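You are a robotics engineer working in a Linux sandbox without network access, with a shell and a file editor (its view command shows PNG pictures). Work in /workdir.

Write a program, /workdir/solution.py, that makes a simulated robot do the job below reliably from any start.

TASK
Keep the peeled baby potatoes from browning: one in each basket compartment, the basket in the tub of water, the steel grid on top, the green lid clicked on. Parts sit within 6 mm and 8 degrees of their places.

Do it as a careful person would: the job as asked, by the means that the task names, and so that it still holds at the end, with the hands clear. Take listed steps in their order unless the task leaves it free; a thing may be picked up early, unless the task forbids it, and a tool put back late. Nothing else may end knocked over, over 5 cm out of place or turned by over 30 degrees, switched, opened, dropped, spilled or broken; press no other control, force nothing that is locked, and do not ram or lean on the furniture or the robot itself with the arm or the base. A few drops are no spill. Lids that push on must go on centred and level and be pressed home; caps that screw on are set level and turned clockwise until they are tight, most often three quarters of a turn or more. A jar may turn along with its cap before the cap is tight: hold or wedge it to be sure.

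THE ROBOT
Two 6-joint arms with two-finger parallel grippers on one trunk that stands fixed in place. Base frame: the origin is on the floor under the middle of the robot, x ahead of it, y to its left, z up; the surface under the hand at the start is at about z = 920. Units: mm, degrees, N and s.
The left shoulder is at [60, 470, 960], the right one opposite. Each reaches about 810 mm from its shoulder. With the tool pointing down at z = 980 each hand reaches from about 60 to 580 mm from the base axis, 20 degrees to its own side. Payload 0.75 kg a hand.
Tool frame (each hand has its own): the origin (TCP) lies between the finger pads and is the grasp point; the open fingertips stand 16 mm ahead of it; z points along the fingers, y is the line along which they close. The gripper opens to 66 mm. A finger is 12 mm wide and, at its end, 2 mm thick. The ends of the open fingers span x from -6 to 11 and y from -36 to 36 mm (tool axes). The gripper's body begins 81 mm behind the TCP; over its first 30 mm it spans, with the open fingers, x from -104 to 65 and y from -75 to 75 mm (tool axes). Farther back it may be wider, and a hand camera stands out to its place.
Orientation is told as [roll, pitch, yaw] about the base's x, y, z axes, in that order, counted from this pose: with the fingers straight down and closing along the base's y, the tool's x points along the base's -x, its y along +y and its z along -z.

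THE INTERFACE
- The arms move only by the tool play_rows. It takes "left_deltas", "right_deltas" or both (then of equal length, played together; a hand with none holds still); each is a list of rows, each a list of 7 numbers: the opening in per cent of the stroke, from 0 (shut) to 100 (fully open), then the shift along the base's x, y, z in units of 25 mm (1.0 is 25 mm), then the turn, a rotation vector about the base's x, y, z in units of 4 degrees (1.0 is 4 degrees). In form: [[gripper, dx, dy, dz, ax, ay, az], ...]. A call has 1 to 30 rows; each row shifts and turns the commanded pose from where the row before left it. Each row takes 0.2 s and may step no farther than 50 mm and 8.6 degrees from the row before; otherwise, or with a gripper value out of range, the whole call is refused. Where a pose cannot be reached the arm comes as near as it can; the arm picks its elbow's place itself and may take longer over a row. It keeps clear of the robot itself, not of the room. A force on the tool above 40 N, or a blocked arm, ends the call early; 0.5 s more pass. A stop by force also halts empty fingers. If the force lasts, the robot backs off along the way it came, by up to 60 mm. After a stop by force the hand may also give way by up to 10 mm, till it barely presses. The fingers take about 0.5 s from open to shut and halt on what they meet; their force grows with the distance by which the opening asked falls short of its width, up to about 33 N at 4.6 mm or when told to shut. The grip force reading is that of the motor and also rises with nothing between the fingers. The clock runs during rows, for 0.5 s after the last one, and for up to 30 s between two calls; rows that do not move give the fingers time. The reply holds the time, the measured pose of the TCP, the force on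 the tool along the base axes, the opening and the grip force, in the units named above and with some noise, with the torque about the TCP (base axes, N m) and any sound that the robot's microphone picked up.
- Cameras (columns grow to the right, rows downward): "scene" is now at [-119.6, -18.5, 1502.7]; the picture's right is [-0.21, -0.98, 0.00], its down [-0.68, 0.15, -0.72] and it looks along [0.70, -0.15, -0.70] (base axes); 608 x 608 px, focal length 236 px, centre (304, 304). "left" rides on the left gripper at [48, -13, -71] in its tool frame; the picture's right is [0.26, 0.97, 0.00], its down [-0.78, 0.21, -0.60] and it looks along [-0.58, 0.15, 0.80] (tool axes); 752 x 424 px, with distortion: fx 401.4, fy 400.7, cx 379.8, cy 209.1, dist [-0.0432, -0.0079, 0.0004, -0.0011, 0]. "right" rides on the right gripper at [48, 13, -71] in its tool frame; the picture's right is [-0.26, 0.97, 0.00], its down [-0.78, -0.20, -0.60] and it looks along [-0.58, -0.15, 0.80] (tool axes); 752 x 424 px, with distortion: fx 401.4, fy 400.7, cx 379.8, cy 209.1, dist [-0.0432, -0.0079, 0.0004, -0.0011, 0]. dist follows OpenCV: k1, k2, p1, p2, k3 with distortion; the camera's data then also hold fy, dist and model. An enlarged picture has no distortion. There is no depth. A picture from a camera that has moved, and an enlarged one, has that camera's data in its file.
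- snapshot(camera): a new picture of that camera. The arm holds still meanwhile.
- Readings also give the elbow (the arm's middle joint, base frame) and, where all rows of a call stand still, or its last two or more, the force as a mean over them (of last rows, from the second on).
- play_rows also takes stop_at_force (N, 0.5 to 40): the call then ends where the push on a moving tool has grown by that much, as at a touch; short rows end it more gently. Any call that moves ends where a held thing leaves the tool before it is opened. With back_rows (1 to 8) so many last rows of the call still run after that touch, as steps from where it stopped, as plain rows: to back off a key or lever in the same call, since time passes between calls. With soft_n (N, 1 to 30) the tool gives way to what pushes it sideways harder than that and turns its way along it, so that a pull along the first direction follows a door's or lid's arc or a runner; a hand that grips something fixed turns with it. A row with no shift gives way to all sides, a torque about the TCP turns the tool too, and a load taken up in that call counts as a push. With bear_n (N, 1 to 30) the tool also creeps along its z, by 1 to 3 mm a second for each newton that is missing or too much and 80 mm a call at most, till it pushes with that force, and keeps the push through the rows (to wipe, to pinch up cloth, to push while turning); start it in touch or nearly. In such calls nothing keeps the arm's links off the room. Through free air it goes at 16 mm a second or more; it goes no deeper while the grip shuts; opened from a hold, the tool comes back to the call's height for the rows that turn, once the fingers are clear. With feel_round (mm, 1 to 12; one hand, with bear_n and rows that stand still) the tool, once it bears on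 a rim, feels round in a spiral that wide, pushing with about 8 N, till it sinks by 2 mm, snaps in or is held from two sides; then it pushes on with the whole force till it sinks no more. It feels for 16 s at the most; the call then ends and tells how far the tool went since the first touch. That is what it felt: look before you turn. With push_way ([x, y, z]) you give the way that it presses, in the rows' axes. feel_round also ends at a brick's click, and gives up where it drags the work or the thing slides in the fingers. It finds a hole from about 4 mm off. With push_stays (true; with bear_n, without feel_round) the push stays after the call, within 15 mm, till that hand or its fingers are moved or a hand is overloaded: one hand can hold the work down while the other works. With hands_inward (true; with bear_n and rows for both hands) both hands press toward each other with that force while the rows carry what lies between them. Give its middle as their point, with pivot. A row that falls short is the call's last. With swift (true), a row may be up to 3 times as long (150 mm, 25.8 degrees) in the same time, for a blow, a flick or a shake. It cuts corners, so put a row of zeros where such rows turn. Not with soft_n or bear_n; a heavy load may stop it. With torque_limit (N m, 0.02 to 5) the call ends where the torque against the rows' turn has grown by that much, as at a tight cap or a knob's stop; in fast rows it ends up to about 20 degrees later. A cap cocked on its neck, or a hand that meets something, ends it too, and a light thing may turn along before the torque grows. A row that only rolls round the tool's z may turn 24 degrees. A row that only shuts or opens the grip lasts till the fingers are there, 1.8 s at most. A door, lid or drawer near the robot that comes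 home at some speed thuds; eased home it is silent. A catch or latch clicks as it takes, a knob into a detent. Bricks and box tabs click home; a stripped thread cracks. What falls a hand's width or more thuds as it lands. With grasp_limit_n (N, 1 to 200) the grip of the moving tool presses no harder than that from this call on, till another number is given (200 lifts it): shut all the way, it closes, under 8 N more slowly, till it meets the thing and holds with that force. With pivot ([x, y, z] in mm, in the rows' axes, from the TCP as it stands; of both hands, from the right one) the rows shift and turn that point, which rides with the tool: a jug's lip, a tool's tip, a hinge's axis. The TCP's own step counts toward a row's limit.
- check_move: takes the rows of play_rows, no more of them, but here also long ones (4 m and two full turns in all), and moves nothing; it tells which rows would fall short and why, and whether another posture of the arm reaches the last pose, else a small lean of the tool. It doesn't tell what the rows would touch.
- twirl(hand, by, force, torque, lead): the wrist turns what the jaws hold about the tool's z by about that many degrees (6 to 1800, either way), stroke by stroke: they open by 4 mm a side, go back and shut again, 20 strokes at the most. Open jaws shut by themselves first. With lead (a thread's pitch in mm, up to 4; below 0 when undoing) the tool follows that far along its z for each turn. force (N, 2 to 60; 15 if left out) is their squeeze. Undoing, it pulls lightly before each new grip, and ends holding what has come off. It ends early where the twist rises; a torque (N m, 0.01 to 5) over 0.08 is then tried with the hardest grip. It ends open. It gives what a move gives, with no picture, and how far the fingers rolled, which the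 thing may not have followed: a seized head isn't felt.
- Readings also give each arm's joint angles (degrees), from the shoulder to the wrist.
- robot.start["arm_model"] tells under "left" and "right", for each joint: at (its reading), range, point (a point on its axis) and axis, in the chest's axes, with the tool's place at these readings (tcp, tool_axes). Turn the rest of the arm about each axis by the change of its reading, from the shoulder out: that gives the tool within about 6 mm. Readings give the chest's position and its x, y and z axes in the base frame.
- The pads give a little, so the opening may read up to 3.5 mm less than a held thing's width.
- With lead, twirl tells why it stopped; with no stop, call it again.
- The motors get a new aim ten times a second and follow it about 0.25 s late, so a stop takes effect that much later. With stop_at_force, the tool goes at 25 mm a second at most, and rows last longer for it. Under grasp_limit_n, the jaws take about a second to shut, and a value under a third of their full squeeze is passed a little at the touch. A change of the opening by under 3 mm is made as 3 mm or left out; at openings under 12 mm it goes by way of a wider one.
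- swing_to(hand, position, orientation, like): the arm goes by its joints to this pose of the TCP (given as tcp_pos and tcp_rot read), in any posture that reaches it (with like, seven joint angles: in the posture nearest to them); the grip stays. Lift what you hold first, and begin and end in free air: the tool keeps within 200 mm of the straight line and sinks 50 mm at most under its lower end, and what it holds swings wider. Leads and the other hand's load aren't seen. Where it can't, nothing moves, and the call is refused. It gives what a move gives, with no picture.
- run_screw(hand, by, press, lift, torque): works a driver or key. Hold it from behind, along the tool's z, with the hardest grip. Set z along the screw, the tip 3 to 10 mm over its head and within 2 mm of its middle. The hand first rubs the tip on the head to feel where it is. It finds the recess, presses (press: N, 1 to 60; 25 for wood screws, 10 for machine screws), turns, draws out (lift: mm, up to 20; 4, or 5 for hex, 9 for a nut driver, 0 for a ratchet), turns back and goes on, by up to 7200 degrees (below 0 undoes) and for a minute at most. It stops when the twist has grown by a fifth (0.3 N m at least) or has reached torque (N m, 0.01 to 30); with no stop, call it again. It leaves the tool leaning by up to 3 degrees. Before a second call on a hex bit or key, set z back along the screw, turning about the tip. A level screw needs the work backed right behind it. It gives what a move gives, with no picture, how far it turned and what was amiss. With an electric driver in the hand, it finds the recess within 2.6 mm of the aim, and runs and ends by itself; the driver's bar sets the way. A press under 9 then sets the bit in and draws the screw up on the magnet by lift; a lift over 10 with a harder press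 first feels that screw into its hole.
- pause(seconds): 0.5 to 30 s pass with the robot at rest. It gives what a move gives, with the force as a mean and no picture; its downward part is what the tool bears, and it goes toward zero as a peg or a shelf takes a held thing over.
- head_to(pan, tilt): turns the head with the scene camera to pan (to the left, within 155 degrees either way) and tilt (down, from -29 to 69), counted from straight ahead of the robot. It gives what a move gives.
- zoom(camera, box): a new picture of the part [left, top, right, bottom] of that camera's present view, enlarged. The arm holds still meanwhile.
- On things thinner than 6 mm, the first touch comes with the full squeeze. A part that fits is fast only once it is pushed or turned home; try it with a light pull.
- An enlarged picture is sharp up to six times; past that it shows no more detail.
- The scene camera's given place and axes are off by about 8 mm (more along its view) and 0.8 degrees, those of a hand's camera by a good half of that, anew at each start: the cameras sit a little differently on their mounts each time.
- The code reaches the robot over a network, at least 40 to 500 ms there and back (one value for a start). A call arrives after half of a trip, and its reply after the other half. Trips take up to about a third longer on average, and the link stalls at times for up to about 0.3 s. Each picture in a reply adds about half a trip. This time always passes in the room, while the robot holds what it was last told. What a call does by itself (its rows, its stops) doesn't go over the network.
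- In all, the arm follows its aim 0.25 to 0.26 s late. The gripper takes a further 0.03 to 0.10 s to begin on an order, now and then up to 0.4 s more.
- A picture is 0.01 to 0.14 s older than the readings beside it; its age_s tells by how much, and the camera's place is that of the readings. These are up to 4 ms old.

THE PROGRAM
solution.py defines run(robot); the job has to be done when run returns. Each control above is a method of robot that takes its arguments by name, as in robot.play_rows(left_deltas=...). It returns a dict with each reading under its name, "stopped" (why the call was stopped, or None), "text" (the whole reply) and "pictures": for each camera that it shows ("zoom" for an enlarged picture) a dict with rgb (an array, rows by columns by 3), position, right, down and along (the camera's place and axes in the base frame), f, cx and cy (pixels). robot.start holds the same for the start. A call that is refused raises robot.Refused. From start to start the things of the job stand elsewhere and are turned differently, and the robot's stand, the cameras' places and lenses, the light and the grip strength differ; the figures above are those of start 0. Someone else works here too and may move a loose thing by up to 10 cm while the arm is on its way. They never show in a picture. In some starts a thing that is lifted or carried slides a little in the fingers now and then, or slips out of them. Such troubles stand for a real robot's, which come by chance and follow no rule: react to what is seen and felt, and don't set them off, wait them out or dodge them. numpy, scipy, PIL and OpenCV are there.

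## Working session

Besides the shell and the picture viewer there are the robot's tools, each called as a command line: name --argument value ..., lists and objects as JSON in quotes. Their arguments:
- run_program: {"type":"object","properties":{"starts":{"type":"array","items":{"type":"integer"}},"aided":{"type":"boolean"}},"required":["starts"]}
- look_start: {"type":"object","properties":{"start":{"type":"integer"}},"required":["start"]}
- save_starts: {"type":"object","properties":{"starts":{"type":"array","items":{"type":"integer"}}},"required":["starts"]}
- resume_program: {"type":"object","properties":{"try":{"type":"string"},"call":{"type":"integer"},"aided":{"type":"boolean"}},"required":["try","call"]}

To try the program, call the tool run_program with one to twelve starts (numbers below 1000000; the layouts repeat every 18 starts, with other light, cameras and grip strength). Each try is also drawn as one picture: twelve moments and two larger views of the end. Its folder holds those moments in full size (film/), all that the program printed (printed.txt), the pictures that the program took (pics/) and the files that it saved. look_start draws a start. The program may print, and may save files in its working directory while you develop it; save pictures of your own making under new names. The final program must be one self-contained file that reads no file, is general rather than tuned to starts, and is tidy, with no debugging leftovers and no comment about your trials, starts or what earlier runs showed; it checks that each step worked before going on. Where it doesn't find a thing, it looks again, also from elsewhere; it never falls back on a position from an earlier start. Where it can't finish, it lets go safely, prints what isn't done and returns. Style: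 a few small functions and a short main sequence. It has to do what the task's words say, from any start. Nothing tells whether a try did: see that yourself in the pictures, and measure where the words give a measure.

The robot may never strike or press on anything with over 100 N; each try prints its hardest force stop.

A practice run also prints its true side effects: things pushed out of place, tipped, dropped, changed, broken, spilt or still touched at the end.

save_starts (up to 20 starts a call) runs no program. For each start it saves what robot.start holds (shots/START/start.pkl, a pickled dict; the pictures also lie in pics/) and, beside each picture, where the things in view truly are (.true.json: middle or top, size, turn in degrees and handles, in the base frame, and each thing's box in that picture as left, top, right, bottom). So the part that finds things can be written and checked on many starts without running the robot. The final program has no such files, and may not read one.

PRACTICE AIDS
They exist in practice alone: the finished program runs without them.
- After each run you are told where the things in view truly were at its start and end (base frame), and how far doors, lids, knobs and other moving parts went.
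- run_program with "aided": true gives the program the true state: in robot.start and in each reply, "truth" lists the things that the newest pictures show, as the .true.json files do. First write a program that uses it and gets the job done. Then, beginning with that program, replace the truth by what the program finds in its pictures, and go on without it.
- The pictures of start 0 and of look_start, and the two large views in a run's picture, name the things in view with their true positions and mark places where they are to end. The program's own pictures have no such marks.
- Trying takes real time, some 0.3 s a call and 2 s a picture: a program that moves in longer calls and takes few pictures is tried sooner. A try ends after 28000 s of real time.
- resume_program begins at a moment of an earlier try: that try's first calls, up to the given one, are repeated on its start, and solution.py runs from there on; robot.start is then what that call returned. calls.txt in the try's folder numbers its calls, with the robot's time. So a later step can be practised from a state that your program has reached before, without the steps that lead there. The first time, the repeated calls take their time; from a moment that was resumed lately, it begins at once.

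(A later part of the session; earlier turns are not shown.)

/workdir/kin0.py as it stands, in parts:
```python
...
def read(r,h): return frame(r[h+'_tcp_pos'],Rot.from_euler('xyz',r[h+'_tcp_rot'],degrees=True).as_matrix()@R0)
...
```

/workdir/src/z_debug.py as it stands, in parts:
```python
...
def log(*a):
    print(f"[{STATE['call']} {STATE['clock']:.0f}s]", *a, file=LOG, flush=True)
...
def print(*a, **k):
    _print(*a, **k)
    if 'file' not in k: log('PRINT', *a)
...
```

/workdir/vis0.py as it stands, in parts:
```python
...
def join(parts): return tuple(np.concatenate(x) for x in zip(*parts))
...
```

```bash
cd /workdir && for r in runs/014_* runs/016_*; do echo "== $r $(grep -c . $r/log.txt)"; grep "find_post" $r/log.txt | tail -1 | cut -c1-230; done; cat runs/016_start190/printed.txt; tail -5 runs/016_start190/calls.txt | cut -c1-200
```

```text
== runs/014_start107 371
[414 742s] find_post 0.5771624189060942 [382.8 -49.  926. ] tilt 0.0 yaw -6 tub [384.2 -50.  920. ] truth [(393, -39, 969, 0)] [] (2 calls 3.6s)
== runs/014_start118 348
[335 551s] find_post 0.5013988599884712 [447.6 -90.4 926. ] tilt 0.0 yaw -9 tub [449.1 -94.  920. ] truth [(442, -83, 969, 0)] [] (2 calls 7.0s)
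== runs/014_start126 353
[367 520s] find_post 0.5346945015908985 [ 378.4 -183.8  926. ] tilt 0.0 yaw -18 tub [ 377.4 -184.7  920. ] truth [(396, -189, 969, 0)] [(395, -190, 970, 0)] (2 calls 3.3s)
== runs/014_start127 379
[404 682s] find_post 0.6297736863260599 [ 382.8 -228.6  926. ] tilt 0.0 yaw -23 tub [ 381.7 -227.5  919.8] truth [(396, -241, 969, 0)] [(395, -240, 970, 0)] (2 calls 3.8s)
== runs/014_start130 357
[375 595s] find_post 0.5551182812884939 [481.  -48.5 926. ] tilt 0.0 yaw -4 tub [481.7 -47.9 919.9] truth [(495, -41, 969, 0)] [] (2 calls 3.2s)
== runs/014_start132 398
[401 695s] find_post 0.507495760013556 [ 403.6 -233.   926. ] tilt 0.0 yaw -22 tub [ 401.5 -233.9  919.8] truth [(397, -239, 969, 0)] [(395, -240, 970, 0)] (2 calls 3.7s)
== runs/014_start137 341
[346 503s] find_post 0.5122954169190174 [ 448.1 -245.2  926. ] tilt 0.0 yaw -21 tub [ 446.5 -243.8  920. ] truth [(447, -241, 969, 0)] [(445, -240, 970, 0)] (2 calls 3.7s)
== runs/014_start141 505
[527 870s] find_post 0.4893014993345285 [ 398.  -148.7  926. ] tilt 0.0 yaw -15 tub [ 395.2 -147.2  919.9] truth [(398, -142, 969, 0)] [(395, -140, 970, 0)] (2 calls 2.3s)
== runs/014_start143 346
[388 571s] find_post 0.6254772862305383 [392.4 -41.4 926. ] tilt 0.0 yaw -5 tub [391.7 -41.7 920. ] truth [(394, -39, 969, 0)] [] (2 calls 2.9s)
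== runs/014_start89 378
[415 624s] find_post 0.6588625298299506 [391.6 -27.4 926. ] tilt 0.0 yaw -3 tub [391.1 -27.9 920. ] truth [(395, -40, 969, 0)] [] (2 calls 3.0s)
== runs/014_start91 375
[397 618s] find_post 0.5382463888339416 [ 367.7 -242.6  926. ] tilt 0.0 yaw -24 tub [ 368.8 -242.   920. ] truth [(394, -241, 969, 0)] [(395, -240, 970, 0)] (2 calls 3.9s)
== runs/014_start94 355
[367 639s] find_post 0.5344085474812345 [512.1 -50.8 926. ] tilt 0.0 yaw -4 tub [512.3 -50.5 920. ] truth [(495, -40, 969, 0)] [] (2 calls 3.7s)
== runs/016_start162 348
[345 563s] find_post 0.5251067412268066 [ 393.9 -186.7  926. ] tilt 0.0 yaw -18 tub [ 392.6 -185.8  919.9] truth [(396, -191, 969, 0)] [(395, -190, 970, 0)] (2 calls 5.6s)
== runs/016_start163 380
[393 600s] find_post 0.6846586968648954 [ 379.8 -238.1  926. ] tilt 0.0 yaw -23 tub [ 378.5 -237.2  919.9] truth [(397, -241, 969, 0)] [(395, -240, 970, 0)] (2 calls 4.5s)
== runs/016_start166 357
[397 595s] find_post 0.7836093691343994 [501.8 -34.1 926. ] tilt 0.0 yaw -3 tub [501.5 -34.4 920. ] truth [(496, -40, 969, 0)] [] (2 calls 5.0s)
== runs/016_start168 343
[345 640s] find_post 0.6061445954356843 [ 397.6 -252.3  926. ] tilt 0.0 yaw -24 tub [ 397.8 -251.6  920. ] truth [(395, -240, 969, 0)] [(395, -240, 970, 0)] (2 calls 5.2s)
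== runs/016_start173 345
[331 562s] find_post 0.3634383819975162 [ 462.5 -238.5  926. ] tilt 0.0 yaw -20 tub [ 460.7 -237.7  919.9] truth [(447, -241, 969, 0)] [(445, -240, 970, 0)] (2 calls 5.5s)
== runs/016_start174 403
[443 759s] find_post 0.5763211357943229 [481.8 -88.1 926. ] tilt 0.0 yaw -8 tub [484.7 -88.9 919.9] truth [(492, -89, 969, 0)] [] (2 calls 3.4s)
== runs/016_start177 409
[444 678s] find_post 0.6187446776870466 [ 401.6 -140.2  926. ] tilt 0.0 yaw -14 tub [ 399.8 -140.5  919.9] truth [(397, -140, 969, 0)] [(395, -140, 970, 0)] (2 calls 3.5s)
== runs/016_start179 368
[408 617s] find_post 0.5812851382659241 [394.5 -36.6 926. ] tilt 0.0 yaw -4 tub [395.6 -36.5 920. ] truth [(391, -39, 969, 0)] [] (2 calls 4.2s)
== runs/016_start185 344
[348 535s] find_post 0.6326124904393706 [436.1   4.1 926. ] tilt 0.0 yaw -0 tub [438.8   5.1 920. ] truth [(442, 9, 969, 0)] [] (2 calls 5.2s)
== runs/016_start188 320
[344 532s] find_post 0.5668486048298506 [388.5 -45.9 926. ] tilt 0.0 yaw -5 tub [387.2 -44.  919.9] truth [(396, -42, 969, 0)] [] (2 calls 5.7s)
== runs/016_start190 320
[327 485s] find_post 0.5509033177005913 [449.1 -98.2 926. ] tilt 0.0 yaw -9 tub [444.4 -98.6 920. ] truth [(449, -89, 969, 0)] [] (2 calls 5.4s)
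== runs/016_start194 317
[317 611s] find_post 0.6435393094056968 [505.3 -44.4 926. ] tilt 0.0 yaw -4 tub [503.5 -43.4 920.1] truth [(496, -41, 969, 0)] [] (2 calls 5.4s)
Done: the potatoes are under water, under the grid and the lid.
397 574.1 s play_rows
398 575.3 s play_rows
399 576.4 s play_rows
400 582.2 s play_rows
401 582.3 s zoom
```

```bash
cd /workdir && awk '/plan_step/{n++} {print}' runs/016_start190/log.txt | sed -n '/find_post/,$p' | cut -c1-220 | head -90
```

```text
[192 317s] find_post None [506.1 256.2 919.9] tilt 0.0 yaw -3 tub [444.3 -98.6 920. ] truth [(502, 265, 963, 0)] [] (2 calls 3.4s)
[193 317s] sight basket match 0.36 [505.7 255.9 920.1] tilt 0.1 yaw -3 off [-0.3 -0.3  0.2 -0.  -0.  -0. ] sd [1.3 0.7 1.1 0.2 0.2] truth [(502, 265, 963, 0)] (0 calls 0.1s)
[193 317s] look_again basket moved 0.4 [505.8 256.  920.1] tilt 0.0 yaw -3 (1 calls 2.4s)
[194 317s] free_compartments [] (2 calls 4.6s)
[195 317s] sight rim match 0.57 [444.4 -98.6 920. ] tilt 0.1 yaw -0 off [ 0.1 -0.  -0.  -0.  -0.   0. ] sd [2.2 0.6 1.5 0.3 0.3] truth [] (0 calls 0.0s)
[195 317s] look_again tub moved 0.1 [444.4 -98.6 920. ] tilt 0.1 yaw -0 (1 calls 1.6s)
[195 317s] plan_step cost 6.1 left [-4.9  0.  77.4] lean 55 to -0 x -0 open 44 end [444.4 -98.6 926. ] tilt 0.0 yaw -48 (0 calls 0.3s)
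[197 327s] swing left [ 447.6  258.5 1034.7] lean 55 to -3 x -3 q [-40.  -7. 119.  58.  38.  96.] miss [-3.1 -1.2 -2.   0.1  0.  -0.5] (2 calls 11.4s)
[198 328s] settle left miss [-0.9 -0.1  0.7  0.  -0.2 -0.3] trim [-0.3 -0.2  0.5  0.3 -0.2 -0.3] (1 calls 1.5s)
[199 328s] sight basket match 0.35 [507.4 255.  921.7] tilt 0.2 yaw -3 off [ 1.7 -0.9  1.7 -0.2  0.1  0.1] sd [0.5 0.4 0.5 0.3 0.3] truth [(502, 265, 963, 0)] (0 calls 0.1s)
[205 335s] glide left [502.7 255.5 999.2] lean 55 to -3 x -3 miss [-0.2 -0.3  0.1 -0.3  0.1 -0.1] w 43.5 (6 calls 10.1s)
[205 335s] settle left miss [-0.2 -0.3  0.1 -0.3  0.1 -0.1] trim [-0.   0.   0.3  1.2 -0.3 -1.2] (0 calls 0.0s)
[206 336s] grip left width 12.8 (1 calls 4.0s)
[206 336s] grasp cost 6.1 left [-4.9  0.  77.4] lean 55 to -0 x -0 open 44 end [444.4 -98.6 926. ] tilt 0.0 yaw -48 held [-62.6  -1.   47.5] (7 calls 14.1s)
[207 338s] glide left [ 504.1  255.5 1025.2] lean 55 to -3 x -3 miss [ 1.4  0.1  7.8 -0.1 -0.9 -0. ] w 12.8 (1 calls 3.9s)
[208 339s] glide left [ 499.9  232.  1025.2] lean 55 to -6 x -6 miss [-0.2 -4.3 -1.1 -0.3  0.1 -0.4] w 12.8 (1 calls 3.4s)
[209 340s] glide left [ 495.7  208.6 1025.2] lean 55 to -9 x -9 miss [-0.7  1.  -1.1  0.1  0.3 -0. ] w 12.8 (1 calls 3.3s)
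[210 342s] glide left [ 495.7  208.6 1046.5] lean 55 to -9 x -9 miss [ 0.4  0.4  3.8 -0.  -0.2 -0.2] w 12.8 (1 calls 3.4s)
[211 343s] glide left [ 491.5  185.2 1046.5] lean 55 to -12 x -12 miss [-1.  -0.7 -2.2  0.3  0.  -0.1] w 12.8 (1 calls 3.3s)
[212 344s] glide left [ 487.4  161.8 1046.5] lean 55 to -15 x -15 miss [ 0.7 -1.6  0.8 -0.1  0.  -0.2] w 12.8 (1 calls 3.4s)
[213 346s] glide left [ 483.2  138.4 1046.5] lean 55 to -18 x -18 miss [-0.5 -0.4 -0.6 -0.1  0.2  0.2] w 12.8 (1 calls 3.5s)
[214 347s] glide left [ 479.   115.  1046.5] lean 55 to -21 x -21 miss [ 0.7  1.6  0.8  0.1 -0.2  0.2] w 12.8 (1 calls 3.2s)
[215 349s] glide left [ 474.9   91.5 1046.5] lean 55 to -24 x -24 miss [-0.  -0.9 -0.7 -0.1 -0.1 -0.1] w 12.8 (1 calls 3.4s)
[218 353s] glide left [ 474.9   91.5 1118.5] lean 55 to -24 x -24 miss [ 1.1  0.3 -1.6  0.2  0.   0.1] w 12.8 (3 calls 10.6s)
[219 354s] glide left [ 470.8   68.1 1118.5] lean 55 to -27 x -27 miss [-0.4 -3.3 -1.8 -0.1  0.3 -0.3] w 12.8 (1 calls 3.6s)
[220 356s] glide left [ 466.6   44.7 1118.5] lean 55 to -30 x -30 miss [ 0.4  1.  -2.6  0.4  0.2  0.2] w 12.8 (1 calls 3.5s)
[221 357s] glide left [ 462.5   21.2 1118.5] lean 55 to -33 x -33 miss [ 0.5 -0.4  0.2 -0.2 -0.1  0. ] w 12.8 (1 calls 3.5s)
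[222 358s] glide left [ 458.4   -2.2 1118.5] lean 55 to -36 x -36 miss [ 0.3  0.1 -0.5  0.1 -0.1 -0.2] w 12.8 (1 calls 3.6s)
[223 360s] glide left [ 454.3  -25.6 1118.5] lean 55 to -39 x -39 miss [-0.5 -0.2  0.5 -0.   0.1 -0. ] w 12.8 (1 calls 3.2s)
[224 361s] glide left [ 450.2  -49.1 1118.5] lean 55 to -42 x -42 miss [ 0.  -1.2  0.3 -0.2  0.3  0.2] w 12.8 (1 calls 3.3s)
[225 362s] glide left [ 446.1  -72.6 1118.5] lean 55 to -45 x -45 miss [ 0.8 -0.3 -1.1  0.3  0.2 -0. ] w 12.8 (1 calls 3.2s)
[226 364s] glide left [ 442.   -96.  1118.5] lean 55 to -48 x -48 miss [ 0.1  0.1  0.6 -0.1  0.1  0.2] w 12.8 (1 calls 3.5s)
[227 364s] sight rim match 0.59 [444.2 -98.7 920. ] tilt 0.1 yaw -0 off [-0.2 -0.1 -0.  -0.   0.1 -0. ] sd [2.8 1.  1.8 0.5 0.7] truth [] (0 calls 0.1s)
[227 364s] look_again tub moved 0.4 [444.1 -98.6 920. ] tilt 0.1 yaw -0 (1 calls 1.6s)
[227 364s] settle left miss [ 0.1  0.1  0.6 -0.1  0.1  0.2] trim [-0.1  0.3 -1.  -0.3  0.2  0.4] (0 calls 0.0s)
[228 364s] sight basket match 0.28 [ 445.6 -100.8 1038. ] tilt 0.7 yaw -48 off [ 1.1 -2.2 -1.4 -0.3 -0.6 -0.1] sd [1.4 0.6 1.1 0.3 0.3] truth [(445, -92, 1081, 1)] (0 calls 0.2s)
[231 367s] settle left miss [ 0.2  0.4 -1.   0.1  0.  -0.2] trim [-0.   0.1 -0.7  0.4 -0.1 -0.3] (3 calls 7.7s)
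[232 367s] sight basket match 0.27 [ 444.7  -99.1 1040.7] tilt 0.1 yaw -47 off [ 0.5  0.1 -0.3  0.1 -0.   0.1] sd [1.5 0.6 1.1 0.4 0.3] truth [(444, -90, 1084, 0)] (0 calls 0.1s)
[232 367s] line_up miss [-0.3  0.5 -0.7  0.1  0.1 -0.2] (5 calls 11.3s)
[234 369s] glide left [ 441.3  -94.2 1103.3] lean 55 to -48 x -47 miss [-0.4  0.1  2.1 -0.4 -0.1  0.1] w 12.8 (2 calls 5.3s)
[236 371s] settle left miss [-0.1 -0.  -0.3  0.   0.2  0.1] trim [ 0.1 -0.7  0.3  0.3 -0.9 -0.3] (2 calls 4.9s)
[247 382s] glide left [ 441.3  -94.2 1006.3] lean 55 to -48 x -47 miss [-1.6 -0.1 -0.   0.1 -0.  -0.3] w 12.8 (11 calls 40.5s)
[248 383s] settle left miss [-0.8  0.4  0.3  0.1  0.   0.3] trim [-0.  -0.2  0.4 -0.1 -0.5  0. ] (1 calls 4.7s)
[250 385s] grip left width 26.7 (1 calls 4.3s)
[251 386s] glide left [ 442.   -94.5 1016.4] lean 55 to -48 x -48 miss [-0.5  0.2 -1.2  0.1 -0.2 -0.2] w 26.7 (1 calls 2.2s)
[257 393s] glide left [ 407.1  -55.2 1082.6] lean 55 to -48 x -48 miss [ 0.3 -0.2 -0.1  0.1  0.   0.2] w 26.7 (6 calls 15.5s)
[259 404s] swing left [ 300.  517. 1160.] lean 0 to 0 x 180 q [ 14. -18.  89.  -3. 110.  10.] miss [-2.3  0.3 -1.5 -0.2  0.4  0.5] (2 calls 15.9s)
[260 404s] sight rim match 0.46 [444.4 -98.7 920. ] tilt 0.0 yaw -0 off [ 0.3 -0.  -0.   0.  -0.1  0. ] sd [3.4 0.7 2.3 0.3 0.4] truth [] (0 calls 0.1s)
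[260 404s] look_again tub moved 0.4 [444.5 -98.6 919.9] tilt 0.0 yaw -0 (1 calls 1.9s)
[261 404s] find_post 0.6122902789920126 [444.8 -97.5 926. ] tilt 0.0 yaw -9 tub [444.5 -98.6 919.9] truth [(445, -89, 969, 0)] [] (2 calls 3.6s)
[262 404s] sight rim match 0.46 [444.6 -98.7 919.9] tilt 0.0 yaw -0 off [ 0.1 -0.  -0.   0.  -0.  -0. ] sd [3.3 0.7 2.2 0.3 0.4] truth [] (0 calls 0.1s)
[262 404s] look_again tub moved 0.0 [444.5 -98.7 920. ] tilt 0.0 yaw -0 (1 calls 2.1s)
[263 404s] find_post 0.6074340996669209 [444.7 -97.5 926. ] tilt 0.0 yaw -9 tub [444.5 -98.7 920. ] truth [(445, -89, 969, 0)] [] (2 calls 4.0s)
[263 404s] hub_is_on False (0 calls 0.0s)
[264 404s] sight grid match 0.82 [520.9  94.4 920.8] tilt 0.1 yaw -0 off [-1.1 -0.2  0.8 -0.   0.1 -0. ] sd [1.4 0.5 1.3 0.2 0.3] truth [(520, 104, 934, 0)] (0 calls 0.1s)
[264 404s] look_again grid moved 0.5 [521.6  94.5 920.3] tilt 0.0 yaw -0 (1 calls 1.7s)
[264 404s] plan_step cost 4.8 left [-3.7  2.1 23.2] lean 45 to -30 x -30 open 56 end [444.7 -97.5 975.6] tilt 0.0 yaw -15 (0 calls 0.2s)
[266 415s] swing left [478.1 119.5 989.5] lean 45 to -30 x -30 q [-41.  12.  99.  18.  28. 148.] miss [-2.3 -2.5 -0.5 -0.2  0.2 -0.3] (2 calls 14.8s)
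[267 416s] settle left miss [-1.1 -1.3  0.1 -0.1  0.2 -0. ] trim [-0.2 -0.   0.1 -0.3 -0.1  0.1] (1 calls 2.4s)
[268 416s] sight grid match 0.82 [523.   93.7 921.1] tilt 0.3 yaw -0 off [ 1.4 -0.8  0.9 -0.3 -0.2  0. ] sd [0.4 0.4 0.5 0.3 0.4] truth [(520, 104, 934, 0)] (0 calls 0.1s)
[274 422s] glide left [519.3  95.9 944.4] lean 45 to -30 x -30 miss [-0.3 -0.4  0.2  0.1  0.   0.2] w 55.7 (6 calls 10.4s)
[274 422s] settle left miss [-0.3 -0.4  0.2  0.1  0.   0.2] trim [ 0.2  0.1 -0.1 -0.5 -0.5  0.7] (0 calls 0.0s)
[275 423s] grip left width 24.9 (1 calls 3.9s)
[275 423s] grasp cost 4.8 left [-3.7  2.1 23.2] lean 45 to -30 x -30 open 56 end [444.7 -97.5 975.6] tilt 0.0 yaw -15 held [-14.4   0.3  18.9] (7 calls 14.3s)
[276 424s] glide left [520.1  95.4 969.7] lean 45 to -30 x -30 miss [-0.2 -0.6  4.3 -0.2 -0.2  0.1] w 24.9 (1 calls 4.0s)
[277 426s] glide left [511.5  74.2 969.7] lean 45 to -32 x -32 miss [-1.3 -1.5 -0.6  0.2 -0.  -0.1] w 24.9 (1 calls 3.3s)
[281 431s] glide left [ 511.5   74.2 1063.5] lean 45 to -32 x -32 miss [ 0.2  0.5 -0.   0.2 -0.  -0. ] w 24.9 (4 calls 16.0s)
[282 433s] glide left [ 502.9   53.  1063.5] lean 45 to -34 x -34 miss [ 0.6 -0.2 -3.   0.1  0.   0.4] w 24.9 (1 calls 4.0s)
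[283 434s] glide left [ 494.2   31.9 1063.5] lean 45 to -35 x -35 miss [-0.3  0.4 -2.1  0.3  0.2  0.1] w 24.9 (1 calls 3.5s)
[284 435s] glide left [ 485.6   10.7 1063.5] lean 45 to -37 x -37 miss [ 0.6 -0.8  1.4 -0.3 -0.  -0. ] w 24.9 (1 calls 3.7s)
[285 437s] glide left [ 477.   -10.5 1063.5] lean 45 to -39 x -39 miss [ 0.2 -0.7  0.5  0.1  0.2 -0. ] w 24.9 (1 calls 3.5s)
[286 438s] glide left [ 468.3  -31.7 1063.5] lean 45 to -40 x -40 miss [-0.9  0.3  0.  -0.2  0.  -0.2] w 24.1 (1 calls 4.2s)
[287 440s] glide left [ 459.7  -52.8 1063.5] lean 45 to -42 x -42 miss [ 1.7  0.4  0.1 -0.2 -0.   0. ] w 24.1 (1 calls 3.8s)
[288 441s] glide left [ 451.1  -74.  1063.5] lean 45 to -44 x -44 miss [ 0.2  0.4  0.3 -0.  -0.1  0.3] w 24.1 (1 calls 3.6s)
[289 442s] glide left [ 442.4  -95.2 1063.5] lean 45 to -45 x -45 miss [ 0.  -0.1 -0.8  0.1 -0.1 -0.1] w 24.1 (1 calls 3.7s)
[290 442s] sight rim match 0.54 [444.4 -98.1 919.9] tilt 0.1 yaw -0 off [-0.1  0.5 -0.   0.1  0.   0. ] sd [15.3  9.4 17.4  2.2  1.9] truth [] (0 calls 0.0s)
[290 442s] look_again tub moved 0.6 [444.2 -98.1 920. ] tilt 0.1 yaw -0 (1 calls 1.6s)
[290 442s] settle left miss [ 0.  -0.1 -0.8  0.1 -0.1 -0.1] trim [-0.1 -0.2  0.1 -0.1 -0.4 -0.1] (0 calls 0.0s)
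[291 442s] sight grid match 0.41 [ 440.6  -97.1 1040.4] tilt 1.0 yaw -15 off [-4.   0.4 -0.3 -0.9 -0.  -0. ] sd [8.  2.2 6.9 0.9 0.7] truth [(444, -89, 1053, 0)] (0 calls 0.1s)
[294 445s] settle left miss [ 0.1  0.4  1.1 -0.2 -0.1 -0. ] trim [ 0.1  0.  -0.2  0.1 -0.1 -0.1] (3 calls 7.5s)
[295 445s] sight grid match 0.42 [ 444.3  -97.8 1039. ] tilt 0.3 yaw -15 off [-0.3  0.   0.1 -0.   0.2 -0. ] sd [7.4 2.  6.4 0.8 0.8] truth [(448, -90, 1051, 1)] (0 calls 0.1s)
[295 445s] line_up miss [ 0.4  0.3  1.  -0.2 -0.3 -0. ] (5 calls 11.5s)
[297 448s] glide left [ 446.7  -96.  1046.8] lean 45 to -44 x -46 miss [ 0.4  0.6  0.2  0.1 -0.1  0.1] w 24.1 (2 calls 5.7s)
[302 452s] settle left miss [-0.1  0.5  0.2  0.2  0.1  0.1] trim [ 0.1 -0.3  0.3  0.1 -0.2 -0.1] (5 calls 12.5s)
[308 458s] glide left [446.7 -96.  999.4] lean 45 to -44 x -46 miss [-1.  -0.2 -2.8  0.2 -0.1 -0.1] w 24.1 (6 calls 25.5s)
[314 464s] settle left miss [-0.6  0.2 -1.7  0.2  0.5  0.2] trim [-0.3  0.   1.  -0.  -0.7  0.7] (6 calls 29.8s)
[316 466s] grip left width 38.3 (1 calls 7.5s)
[317 467s] glide left [ 447.5  -96.2 1011.3] lean 45 to -45 x -46 miss [-0.7 -1.1 -1.1 -0.2  0.1 -0.2] w 38.3 (1 calls 4.5s)
[323 474s] glide left [ 415.2  -63.  1077.4] lean 45 to -44 x -46 miss [-0.1 -0.3 -0.4  0.   0.1  0.1] w 38.3 (6 calls 15.1s)
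[325 485s] swing left [ 300.  517. 1160.] lean 0 to 0 x 180 q [ 14. -18.  89.  -3. 111.  10.] miss [-2.   0.4 -1.8 -0.   0.1  0.5] (2 calls 15.6s)
```

```bash
cd /workdir && cat > t41.py <<'E'
import re,glob,sys
for r in sorted(glob.glob('runs/01[346]_*')):
    L=open(r+'/log.txt').read().splitlines()
    out=[]; post=None
    for i,l in enumerate(L):
        if 'find_post 0' in l:
            m=re.search(r'truth \[\((\d+), (-?\d+)',l)
            if m: post=(int(m[1]),int(m[2]))
        if 'line_up miss' in l:
            s=[x for x in L[:i] if ' sight ' in x][-1]
            if 'sight grid' in s:
                j=i
                while 'look_again tub' not in L[j] and 'glide' not in L[j]: j-=1
                ss=[x for x in L[j:i] if 'sight grid' in x]
                t=[re.search(r'truth \[\((\d+), (-?\d+), (\d+)',x) for x in ss]
                offs=[re.search(r'off \[([^\]]*)\]',x)[1].split()[:3] for x in ss]
                sd=re.search(r'sd \[([^\]]*)\]',ss[-1])[1].split()[:3]
                if post and t[0] and int(t[0][3])>1030:
                    out.append(f"err {[(int(m[1])-post[0],int(m[2])-post[1]) for m in t if m]} off0 {offs[0]} sd {sd}")
    print(r[5:], *out, 'post',post)
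E
python3 t41.py | cut -c1-200
```

```text
013_start102 err [(0, -2)] off0 ['-0.4', '-0.9', '0.6'] sd ['2.3', '0.5', '1.8'] post (495, -90)
013_start105 err [(0, -1)] off0 ['-0.6', '-0.7', '-0.7'] sd ['7.4', '1.1', '7.1'] post (392, -140)
013_start107 err [(-1, 0), (1, 0)] off0 ['-1.4', '-0.5', '1.1'] sd ['1.8', '0.5', '1.7'] post (388, -36)
013_start111 err [(2, -1)] off0 ['-1.', '-1.1', '0.5'] sd ['2.1', '0.6', '1.9'] post (441, -84)
013_start113 err [(-1, -1)] off0 ['-0.5', '-0.4', '1.1'] sd ['2.3', '0.5', '2.2'] post (444, 9)
013_start118 err [(-1, 0), (3, 0)] off0 ['-4.1', '0.2', '-1.5'] sd ['2.8', '0.8', '2.4'] post (438, -75)
013_start122 err [(0, -2), (2, -1)] off0 ['-1.5', '-1.4', '0.4'] sd ['2.1', '0.5', '1.7'] post (495, -38)
013_start76 err [(-1, 0)] off0 ['-1.2', '0.2', '1.5'] sd ['2.4', '0.5', '2.'] post (492, -39)
013_start89 post None
013_start91 err [(0, 0)] off0 ['-0.6', '0.9', '0.7'] sd ['1.2', '0.7', '1.1'] post (387, -241)
013_start92 err [(2, -1)] off0 ['0.3', '-0.6', '2.1'] sd ['2.1', '0.6', '1.8'] post (443, -91)
013_start94 post None
014_start107 err [(-1, -1), (1, 0)] off0 ['-1.1', '-1.1', '0.7'] sd ['2.', '0.6', '1.9'] post (393, -39)
014_start118 err [(-2, 0), (2, 1)] off0 ['-2.2', '-0.7', '-0.4'] sd ['3.', '0.8', '2.6'] post (442, -83)
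014_start126 err [(0, -1), (1, 0)] off0 ['-1.5', '-0.3', '0.7'] sd ['3.9', '1.', '3.'] post (396, -189)
014_start127 err [(1, 1)] off0 ['-0.3', '0.4', '0.6'] sd ['1.2', '0.6', '1.1'] post (396, -241)
014_start130 err [(0, 0), (1, -1)] off0 ['-1.4', '-0.5', '1.6'] sd ['2.', '0.5', '1.6'] post (495, -41)
014_start132 err [(0, 0), (1, 1)] off0 ['-1.4', '0.', '-4.8'] sd ['1.5', '0.7', '1.4'] post (397, -239)
014_start137 err [(0, 0)] off0 ['-0.9', '0.4', '0.4'] sd ['3.5', '1.1', '3.'] post (447, -241)
014_start141 err [(2, 1)] off0 ['-0.1', '0.7', '0.1'] sd ['1.3', '0.5', '1.2'] post (398, -142)
014_start143 err [(1, 0)] off0 ['-0.4', '-0.6', '0.8'] sd ['2.', '0.5', '1.8'] post (394, -39)
014_start89 err [(0, 0), (2, -1)] off0 ['-1.4', '-1.', '-2.8'] sd ['1.8', '0.5', '1.7'] post (395, -40)
014_start91 err [(0, 0)] off0 ['-0.5', '0.5', '1.7'] sd ['1.2', '0.7', '1.1'] post (394, -241)
014_start94 err [(2, -1)] off0 ['0.7', '0.1', '1.8'] sd ['2.', '0.5', '1.6'] post (495, -40)
016_start162 err [(0, 1), (1, 0)] off0 ['-1.9', '0.8', '0.9'] sd ['1.9', '0.6', '1.9'] post (396, -191)
016_start163 err [(-1, 0)] off0 ['-1.4', '-0.5', '0.1'] sd ['1.2', '0.6', '1.1'] post (397, -241)
016_start166 err [(0, 3), (3, 0)] off0 ['-1.6', '1.4', '-1.9'] sd ['1.7', '0.4', '1.3'] post (496, -40)
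016_start168 err [(0, 0)] off0 ['-1.2', '0.7', '0.7'] sd ['1.5', '0.7', '1.3'] post (395, -240)
016_start173 err [(2, -2)] off0 ['-0.4', '-0.3', '0.7'] sd ['2.1', '0.8', '1.8'] post (447, -241)
016_start174 err [(-78, 149)] off0 ['-0.4', '0.5', '1.'] sd ['1.3', '0.4', '1.1'] err [(1, 1)] off0 ['1.1', '0.9', '0.8'] sd ['2.8', '0.5', '2.4'] post (492, -89)
016_start177 err [(-1, 0), (3, -1)] off0 ['-2.', '0.6', '1.4'] sd ['1.3', '0.5', '1.1'] post (397, -140)
016_start179 err [(-1, -1), (2, 0)] off0 ['-1.5', '-0.8', '1.'] sd ['1.9', '0.5', '1.7'] post (391, -39)
016_start185 err [(1, -1), (2, 1)] off0 ['-0.5', '-1.4', '2.3'] sd ['2.2', '0.5', '2.1'] post (442, 9)
016_start188 err [(0, -1), (2, -1), (5, -1)] off0 ['-1.6', '-0.6', '1.7'] sd ['3.', '0.6', '2.6'] post (396, -42)
016_start190 err [(-1, 0), (3, -1)] off0 ['-4.', '0.4', '-0.3'] sd ['7.4', '2.', '6.4'] post (449, -89)
016_start194 err [(1, 0)] off0 ['-0.7', '0.1', '0.'] sd ['1.9', '0.5', '1.6'] post (496, -41)
```

```bash
cd /workdir && cat > t42.py <<'E'
import re,glob,sys
TUB={0:(395,-190),1:(395,-240),6:(395,-240),11:(445,-240),15:(395,-140),12:(495,-90),4:(495,-40),14:(495,-40),8:(395,-40),17:(395,-40),5:(445,10)}
for name in ('basket','lid'):
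  print(name)
  for r in sorted(glob.glob('runs/01[46]_*')):
    L=open(r+'/log.txt').read().splitlines()
    tub=TUB.get(int(r.split('start')[1])%18,(445,-90))
    out=[]
    for i,l in enumerate(L):
        if 'line_up miss' in l:
            s=[x for x in L[:i] if ' sight ' in x][-1]
            if 'sight '+name in s:
                j=i
                while 'look_again tub' not in L[j] and 'glide' not in L[j]: j-=1
                ss=[x for x in L[j:i] if 'sight '+name in x]
                t=[re.search(r'truth \[\((\d+), (-?\d+), (\d+), (\d+)',x) for x in ss]
                offs=[re.search(r'off \[([^\]]*)\]',x)[1].split()[:5] for x in ss]
                sd=re.search(r'sd \[([^\]]*)\]',ss[-1])[1].split()[:3]
                if t[0] and int(t[0][3])>1030:
                    out.append(f"err {[(int(m[1])-tub[0],int(m[2])-tub[1],int(m[3]),int(m[4])) for m in t if m]} off0 {' '.join(offs[0])} sd {' '.join(sd)}")
    print(r[5:], *out)
E
python3 t42.py | cut -c1-200
```

```text
basket
014_start107 err [(-2, -1, 1082, 0)] off0 0.8 -0.3 -1.1 0.2 -0.4 sd 1.2 0.5 1.1
014_start118 err [(-2, -1, 1081, 0)] off0 -0.7 -0.8 -1.1 0. -0.6 sd 1.2 0.5 1.
014_start126 err [(1, -1, 1083, 0), (-1, 0, 1083, 0)] off0 1.3 -0.9 -0.1 -0.1 0. sd 1. 0.5 0.8
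014_start127 err [(0, 2, 1083, 0)] off0 0.1 1. -0.6 -0.2 -0.3 sd 1. 0.6 0.8
014_start130 err [(1, -1, 1083, 0), (-1, 0, 1082, 0)] off0 1.4 -0.9 0.1 -0.5 -0.2 sd 1.3 0.5 0.9
014_start132 err [(-1, -1, 1081, 0)] off0 0.4 -0.5 -1.3 -0. -0.1 sd 1.1 0.6 0.9
014_start137 err [(1, 0, 1083, 0)] off0 1.1 0.8 0. 0.1 -0.1 sd 1.2 0.6 0.8
014_start141 err [(-84, 150, 1083, 0), (-86, 150, 1084, 0)] off0 1.8 -0.2 1.2 -0.4 0. sd 0.9 0.5 0.8 err [(0, 0, 1082, 0)] off0 0.4 -0.5 -1.2 0. -0.3 sd 1.1 0.5 0.9
014_start143 err [(-1, 0, 1082, 0)] off0 0.8 -0.3 -0.3 -0.1 -0.3 sd 1.2 0.5 1.1
014_start89 err [(-1, -2, 1077, 0), (-1, -1, 1083, 0)] off0 0.6 -1. -7.1 0.2 -0.2 sd 1.1 0.5 1.
014_start91 err [(-1, 1, 1083, 0)] off0 0.5 1. -0.3 0.1 -0.1 sd 1. 0.6 0.8
014_start94 err [(2, 0, 1084, 0), (-2, -1, 1085, 0)] off0 2.5 -0.4 0.2 -0.5 0. sd 1.4 0.5 1.
016_start162 err [(0, 0, 1083, 0)] off0 0.8 -0.1 -0.1 -0.2 -0.3 sd 1.1 0.5 0.9
016_start163 err [(0, 1, 1082, 0)] off0 0.6 0.1 -1. -0.3 -0.1 sd 1.1 0.6 0.9
016_start166 err [(1, 0, 1084, 1), (0, 0, 1085, 0)] off0 1.6 0.3 0.2 -0.6 -0.2 sd 1.3 0.5 0.9
016_start168 err [(0, 0, 1083, 0)] off0 -0.3 0.1 -0.8 -0. -0.1 sd 1.1 0.6 0.9
016_start173 err [(0, -1, 1083, 0)] off0 1.3 -0.3 -0.2 0.2 0. sd 1.2 0.6 0.9
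016_start174 err [(-79, 148, 1084, 0), (-81, 150, 1082, 0)] off0 1.6 -0.9 0.5 0. -0.1 sd 1. 0.5 0.8 err [(1, 0, 1084, 0), (-1, 0, 1084, 0)] off0 2.1 0.4 0.6 0.1 -0.1 sd 1.8 0.5 1.4
016_start177 err [(-84, 150, 1084, 0)] off0 0.1 -0.5 2.3 -0.4 0.2 sd 0.9 0.4 0.8 err [(-1, 0, 1082, 0)] off0 -0.5 0.3 -0.1 0. 0. sd 1.2 0.5 0.9
016_start179 err [(-2, 0, 1084, 0)] off0 0.7 -0.6 -0. 0.2 -0. sd 1.2 0.5 1.
016_start185 err [(1, -1, 1080, 0), (1, -1, 1088, 1), (-2, 0, 1084, 0)] off0 1.2 -1.8 -2.1 -0.3 -0.1 sd 1.3 0.5 1.1
016_start188 err [(1, -2, 1084, 0), (0, 1, 1081, 0)] off0 2.1 -1.7 -0.2 0.2 -0.2 sd 1.4 0.6 1.2
016_start190 err [(0, -2, 1081, 1), (-1, 0, 1084, 0)] off0 1.1 -2.2 -1.4 -0.3 -0.6 sd 1.5 0.6 1.1
016_start194 err [(1, -1, 1076, 0), (-1, 0, 1083, 0)] off0 0.8 -0.8 -6.4 0.3 -0.3 sd 1.3 0.5 1.
lid
014_start107 err [(0, 2, 1057, 0), (-2, 0, 1058, 0)] off0 1.6 1. 0.2 0. 0.1 sd 1. 0.4 0.9
014_start118 err [(0, 2, 1058, 0), (-1, 4, 1059, 0)] off0 1.4 -0.7 -0.7 0. 0. sd 1.1 0.4 0.9
014_start126 err [(2, 0, 1059, 0), (-1, 0, 1057, 0)] off0 2.1 0.2 0.7 0.3 -0. sd 1. 0.5 0.9
014_start127 err [(0, 0, 1058, 0)] off0 -0.3 -0.4 0.2 0.1 -0.1 sd 1. 0.6 0.9
014_start130 err [(6, 3, 1057, 0), (1, 0, 1057, 0)] off0 5.5 4. -0.4 0.3 0.1 sd 1.4 0.5 1.2
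014_start132 err [(-1, -1, 1059, 0), (0, 1, 1057, 0)] off0 -1.8 -1. 0.1 -0. 0.2 sd 1. 0.6 0.9
014_start137 err [(1, 0, 1058, 0)] off0 0.6 -0. 0.8 0.1 0.1 sd 1.2 0.6 0.9
014_start141 err [(0, 0, 1057, 0)] off0 0.3 0.2 -0.4 -0.2 -0.1 sd 1.1 0.5 0.9
014_start143 err [(-1, 1, 1057, 0)] off0 0.7 0.9 -1.2 0. 0. sd 1. 0.4 0.9
014_start89 err [(1, 2, 1057, 0), (0, 0, 1058, 0)] off0 2.2 1.9 -0.9 0. 0.1 sd 1. 0.4 0.9
014_start91 err [(0, 0, 1057, 0)] off0 -1.4 0. 0.4 0.1 0.1 sd 1. 0.6 0.9
014_start94 err [(4, 3, 1047, 2), (0, 0, 1058, 0)] off0 3.5 4. -8.4 -0.3 1.6 sd 1.4 0.5 1.2
016_start162 err [(0, 0, 1058, 0)] off0 -0.2 1. 0.5 0.2 0.3 sd 1. 0.5 0.9
016_start163 err [(-1, 1, 1058, 0)] off0 -0.2 0.5 -0.3 0.1 0.1 sd 1. 0.6 0.9
016_start166 err [(3, 4, 1058, 0), (0, 0, 1058, 0)] off0 3.3 4.1 -0.6 -0.1 -0.1 sd 1.5 0.4 1.2
016_start168 err [(0, 1, 1059, 0)] off0 0.3 1.1 -0.1 -0. -0.1 sd 1.1 0.6 0.9
016_start173 err [(1, -1, 1058, 0), (-1, -1, 1057, 0)] off0 1.6 -0.6 -0.1 0.1 -0. sd 1.2 0.6 1.
016_start174 err [(3, 2, 1057, 0), (-1, 0, 1058, 0)] off0 3.6 2.5 -0.5 0.3 0.1 sd 1.3 0.5 1.1
016_start177 err [(-2, -1, 1051, 3), (0, 1, 1059, 0)] off0 -2. 0. -6.5 -0.6 2.8 sd 1.1 0.5 0.9
016_start179 err [(-3, 1, 1057, 0)] off0 -0.3 0.3 -0.1 0.1 0.1 sd 1. 0.4 0.9
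016_start185 err [(0, 0, 1059, 0)] off0 0.4 -0. 0.2 -0.1 0. sd 1.4 0.4 1.2
016_start188 err [(2, 1, 1059, 0), (-1, 1, 1056, 0)] off0 1.1 1.7 -1.1 0. 0.1 sd 1.1 0.4 1.
016_start190 err [(0, 1, 1058, 0)] off0 -0.4 0.4 -0.2 0.1 -0.2 sd 1.2 0.5 0.9
016_start194 err [(3, 3, 1058, 0), (1, -1, 1059, 0)] off0 2.4 3.5 0.4 -0.1 -0.1 sd 1.4 0.5 1.2
```

```bash
cd /workdir && cat pick.py lib2.py; ls runs/016_start190/pics | head -8; cat runs/016_start190/pics/$(ls runs/016_start190/pics | grep json | sed -n 8p); sed -n 285,296p runs/016_start190/calls.txt; cat t34.py | head -30
```

```text
import sys,re,glob,os
# pick.py run pattern  -> last picture before each log line that matches
def pics(run):
    return sorted(glob.glob(f'runs/{run}/pics/*.png'), key=lambda p:int(os.path.basename(p).split('_')[0]))
def pic_calls(run):
    calls=[l.split() for l in open(f'runs/{run}/calls.txt') if l.split() and l.split()[0].isdigit()]
    shots=[int(c[0]) for c in calls if c[3] in ('zoom','snapshot')]
    P=[p for p in pics(run) if not os.path.basename(p).startswith('000')]
    return list(zip(shots,P))
def before(run,call,k=1):
    return [p for c,p in pic_calls(run) if c<=call][-k]
if __name__=='__main__':
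    run=sys.argv[1]
    for l in open(f'runs/{run}/log.txt'):
        if re.search(sys.argv[2],l): print(before(run,int(l[1:].split()[0]),int(sys.argv[3]) if len(sys.argv)>3 else 1))
exec(''.join(open(f'src/{n}.py').read() for n in ('a_geom','b_vision','c_arm','d_cell','e_plan','f_job')))
import pickle,json,sys,time
from PIL import Image
from pick import before
np.set_printoptions(precision=2,suppress=True,linewidth=200)
def state(run,call):
    f=open(f'runs/{run}/states.pkl','rb'); st=None
    while True:
        try: c,s=pickle.load(f)
        except EOFError: break
        if c<=call: st=s
    return st
def picture(path):
    d=json.load(open(path.replace('.png','.json'))); d=d.get('camera',d) if isinstance(d.get('camera'),dict) else d
    d['rgb']=np.array(Image.open(path).convert('RGB')); return d
class R: start=pickle.load(open('shots/0/start.pkl','rb'))
def hand_view(run,call,side,width):
    st=state(run,call); arm=Arm(R,side); arm.errors=st['arms'][side][0]
    p=picture(before(run,call)); told=picture_pose(p); v=View(p,arm.camera_pose(told))
    arm.q=joints(side,told@inverse(arm.mount))
    for piece in hand_pieces(width): v.hide(apply(arm.pose,piece))
    return v,p,arm,st
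000_left.json
000_left.png
000_right.json
000_right.png
000_scene.json
000_scene.png
007_zoom.json
007_zoom.png
{"position": [-124.3, -9.0, 1493.4], "right": [-0.1089, -0.9941, 0.0], "down": [-0.7674, 0.0841, -0.6356], "along": [0.6318, -0.0692, -0.772], "f": 2004.4, "cx": -446.4, "cy": 701.7, "age_s": 0.047}285 436.7 s play_rows
286 438.1 s play_rows
287 439.5 s play_rows
288 440.8 s play_rows
289 442.2 s play_rows
290 442.3 s zoom
291 442.4 s zoom
292 443.5 s play_rows
293 444.5 s play_rows
294 445.4 s play_rows
295 445.5 s zoom
296 446.6 s play_rows
import sys,pickle,numpy as np
exec(''.join(open('src/'+n+'.py').read() for n in 'a_geom b_vision c_arm d_cell e_plan'.split()))
np.set_printoptions(precision=1,suppress=True,linewidth=220)
run,side,k0,k1,call=sys.argv[1],sys.argv[2],*map(int,sys.argv[3:6])
S=pickle.load(open(run+'/servo.pkl','rb'))
f=open(run+'/states.pkl','rb'); st=None
while True:
    try: c,s=pickle.load(f)
    except EOFError: break
    if c<=call: st=s
arm=Arm.__new__(Arm); arm.side=side; arm.errors=st['arms'][side][0]
print({n:p[:3,3] for n,p in st['parts'].items()})
for k in range(k0,k1+1):
    s,aim,q,F,T=S[k]; P=arm.pose_at(q)
    print(k,P[:3,3],'F',F,'T',T*1000)
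dF=S[k1][3]-S[k0][3]; dT=(S[k1][4]-S[k0][4])*1000
r=np.cross(dF,dT)/(dF@dF); R=P[:3,:3]; print('dF',dF,'line in tool', R.T@r, 'dir',R.T@dF/norm(dF)*100)
for t in (0,40,60,80,100,120): print(t, R.T@(r+t*dF/norm(dF)), P[:3,3]+r+t*dF/norm(dF), norm((P[:3,3]+r+t*dF/norm(dF)-st['parts']['tub'][:3,3])[:2]).round())
class C: parts=st['parts']; potatoes=[]
tubes=obstacles(C)
for n,pc in zip('f1 f2 rail cam bracket housing wrist'.split(),hand_pieces(float(sys.argv[6]))):
    pts=apply(P,pc); c=clearance(pts[:,None],tubes,2000); print(n,c.min().round(1),pc[c.argmin()],pts[c.argmin()])
el,wr,_,_=links(side,q+arm.joint_errors(q,arm.errors)); print('elbow',el,'wrist',wr)
```

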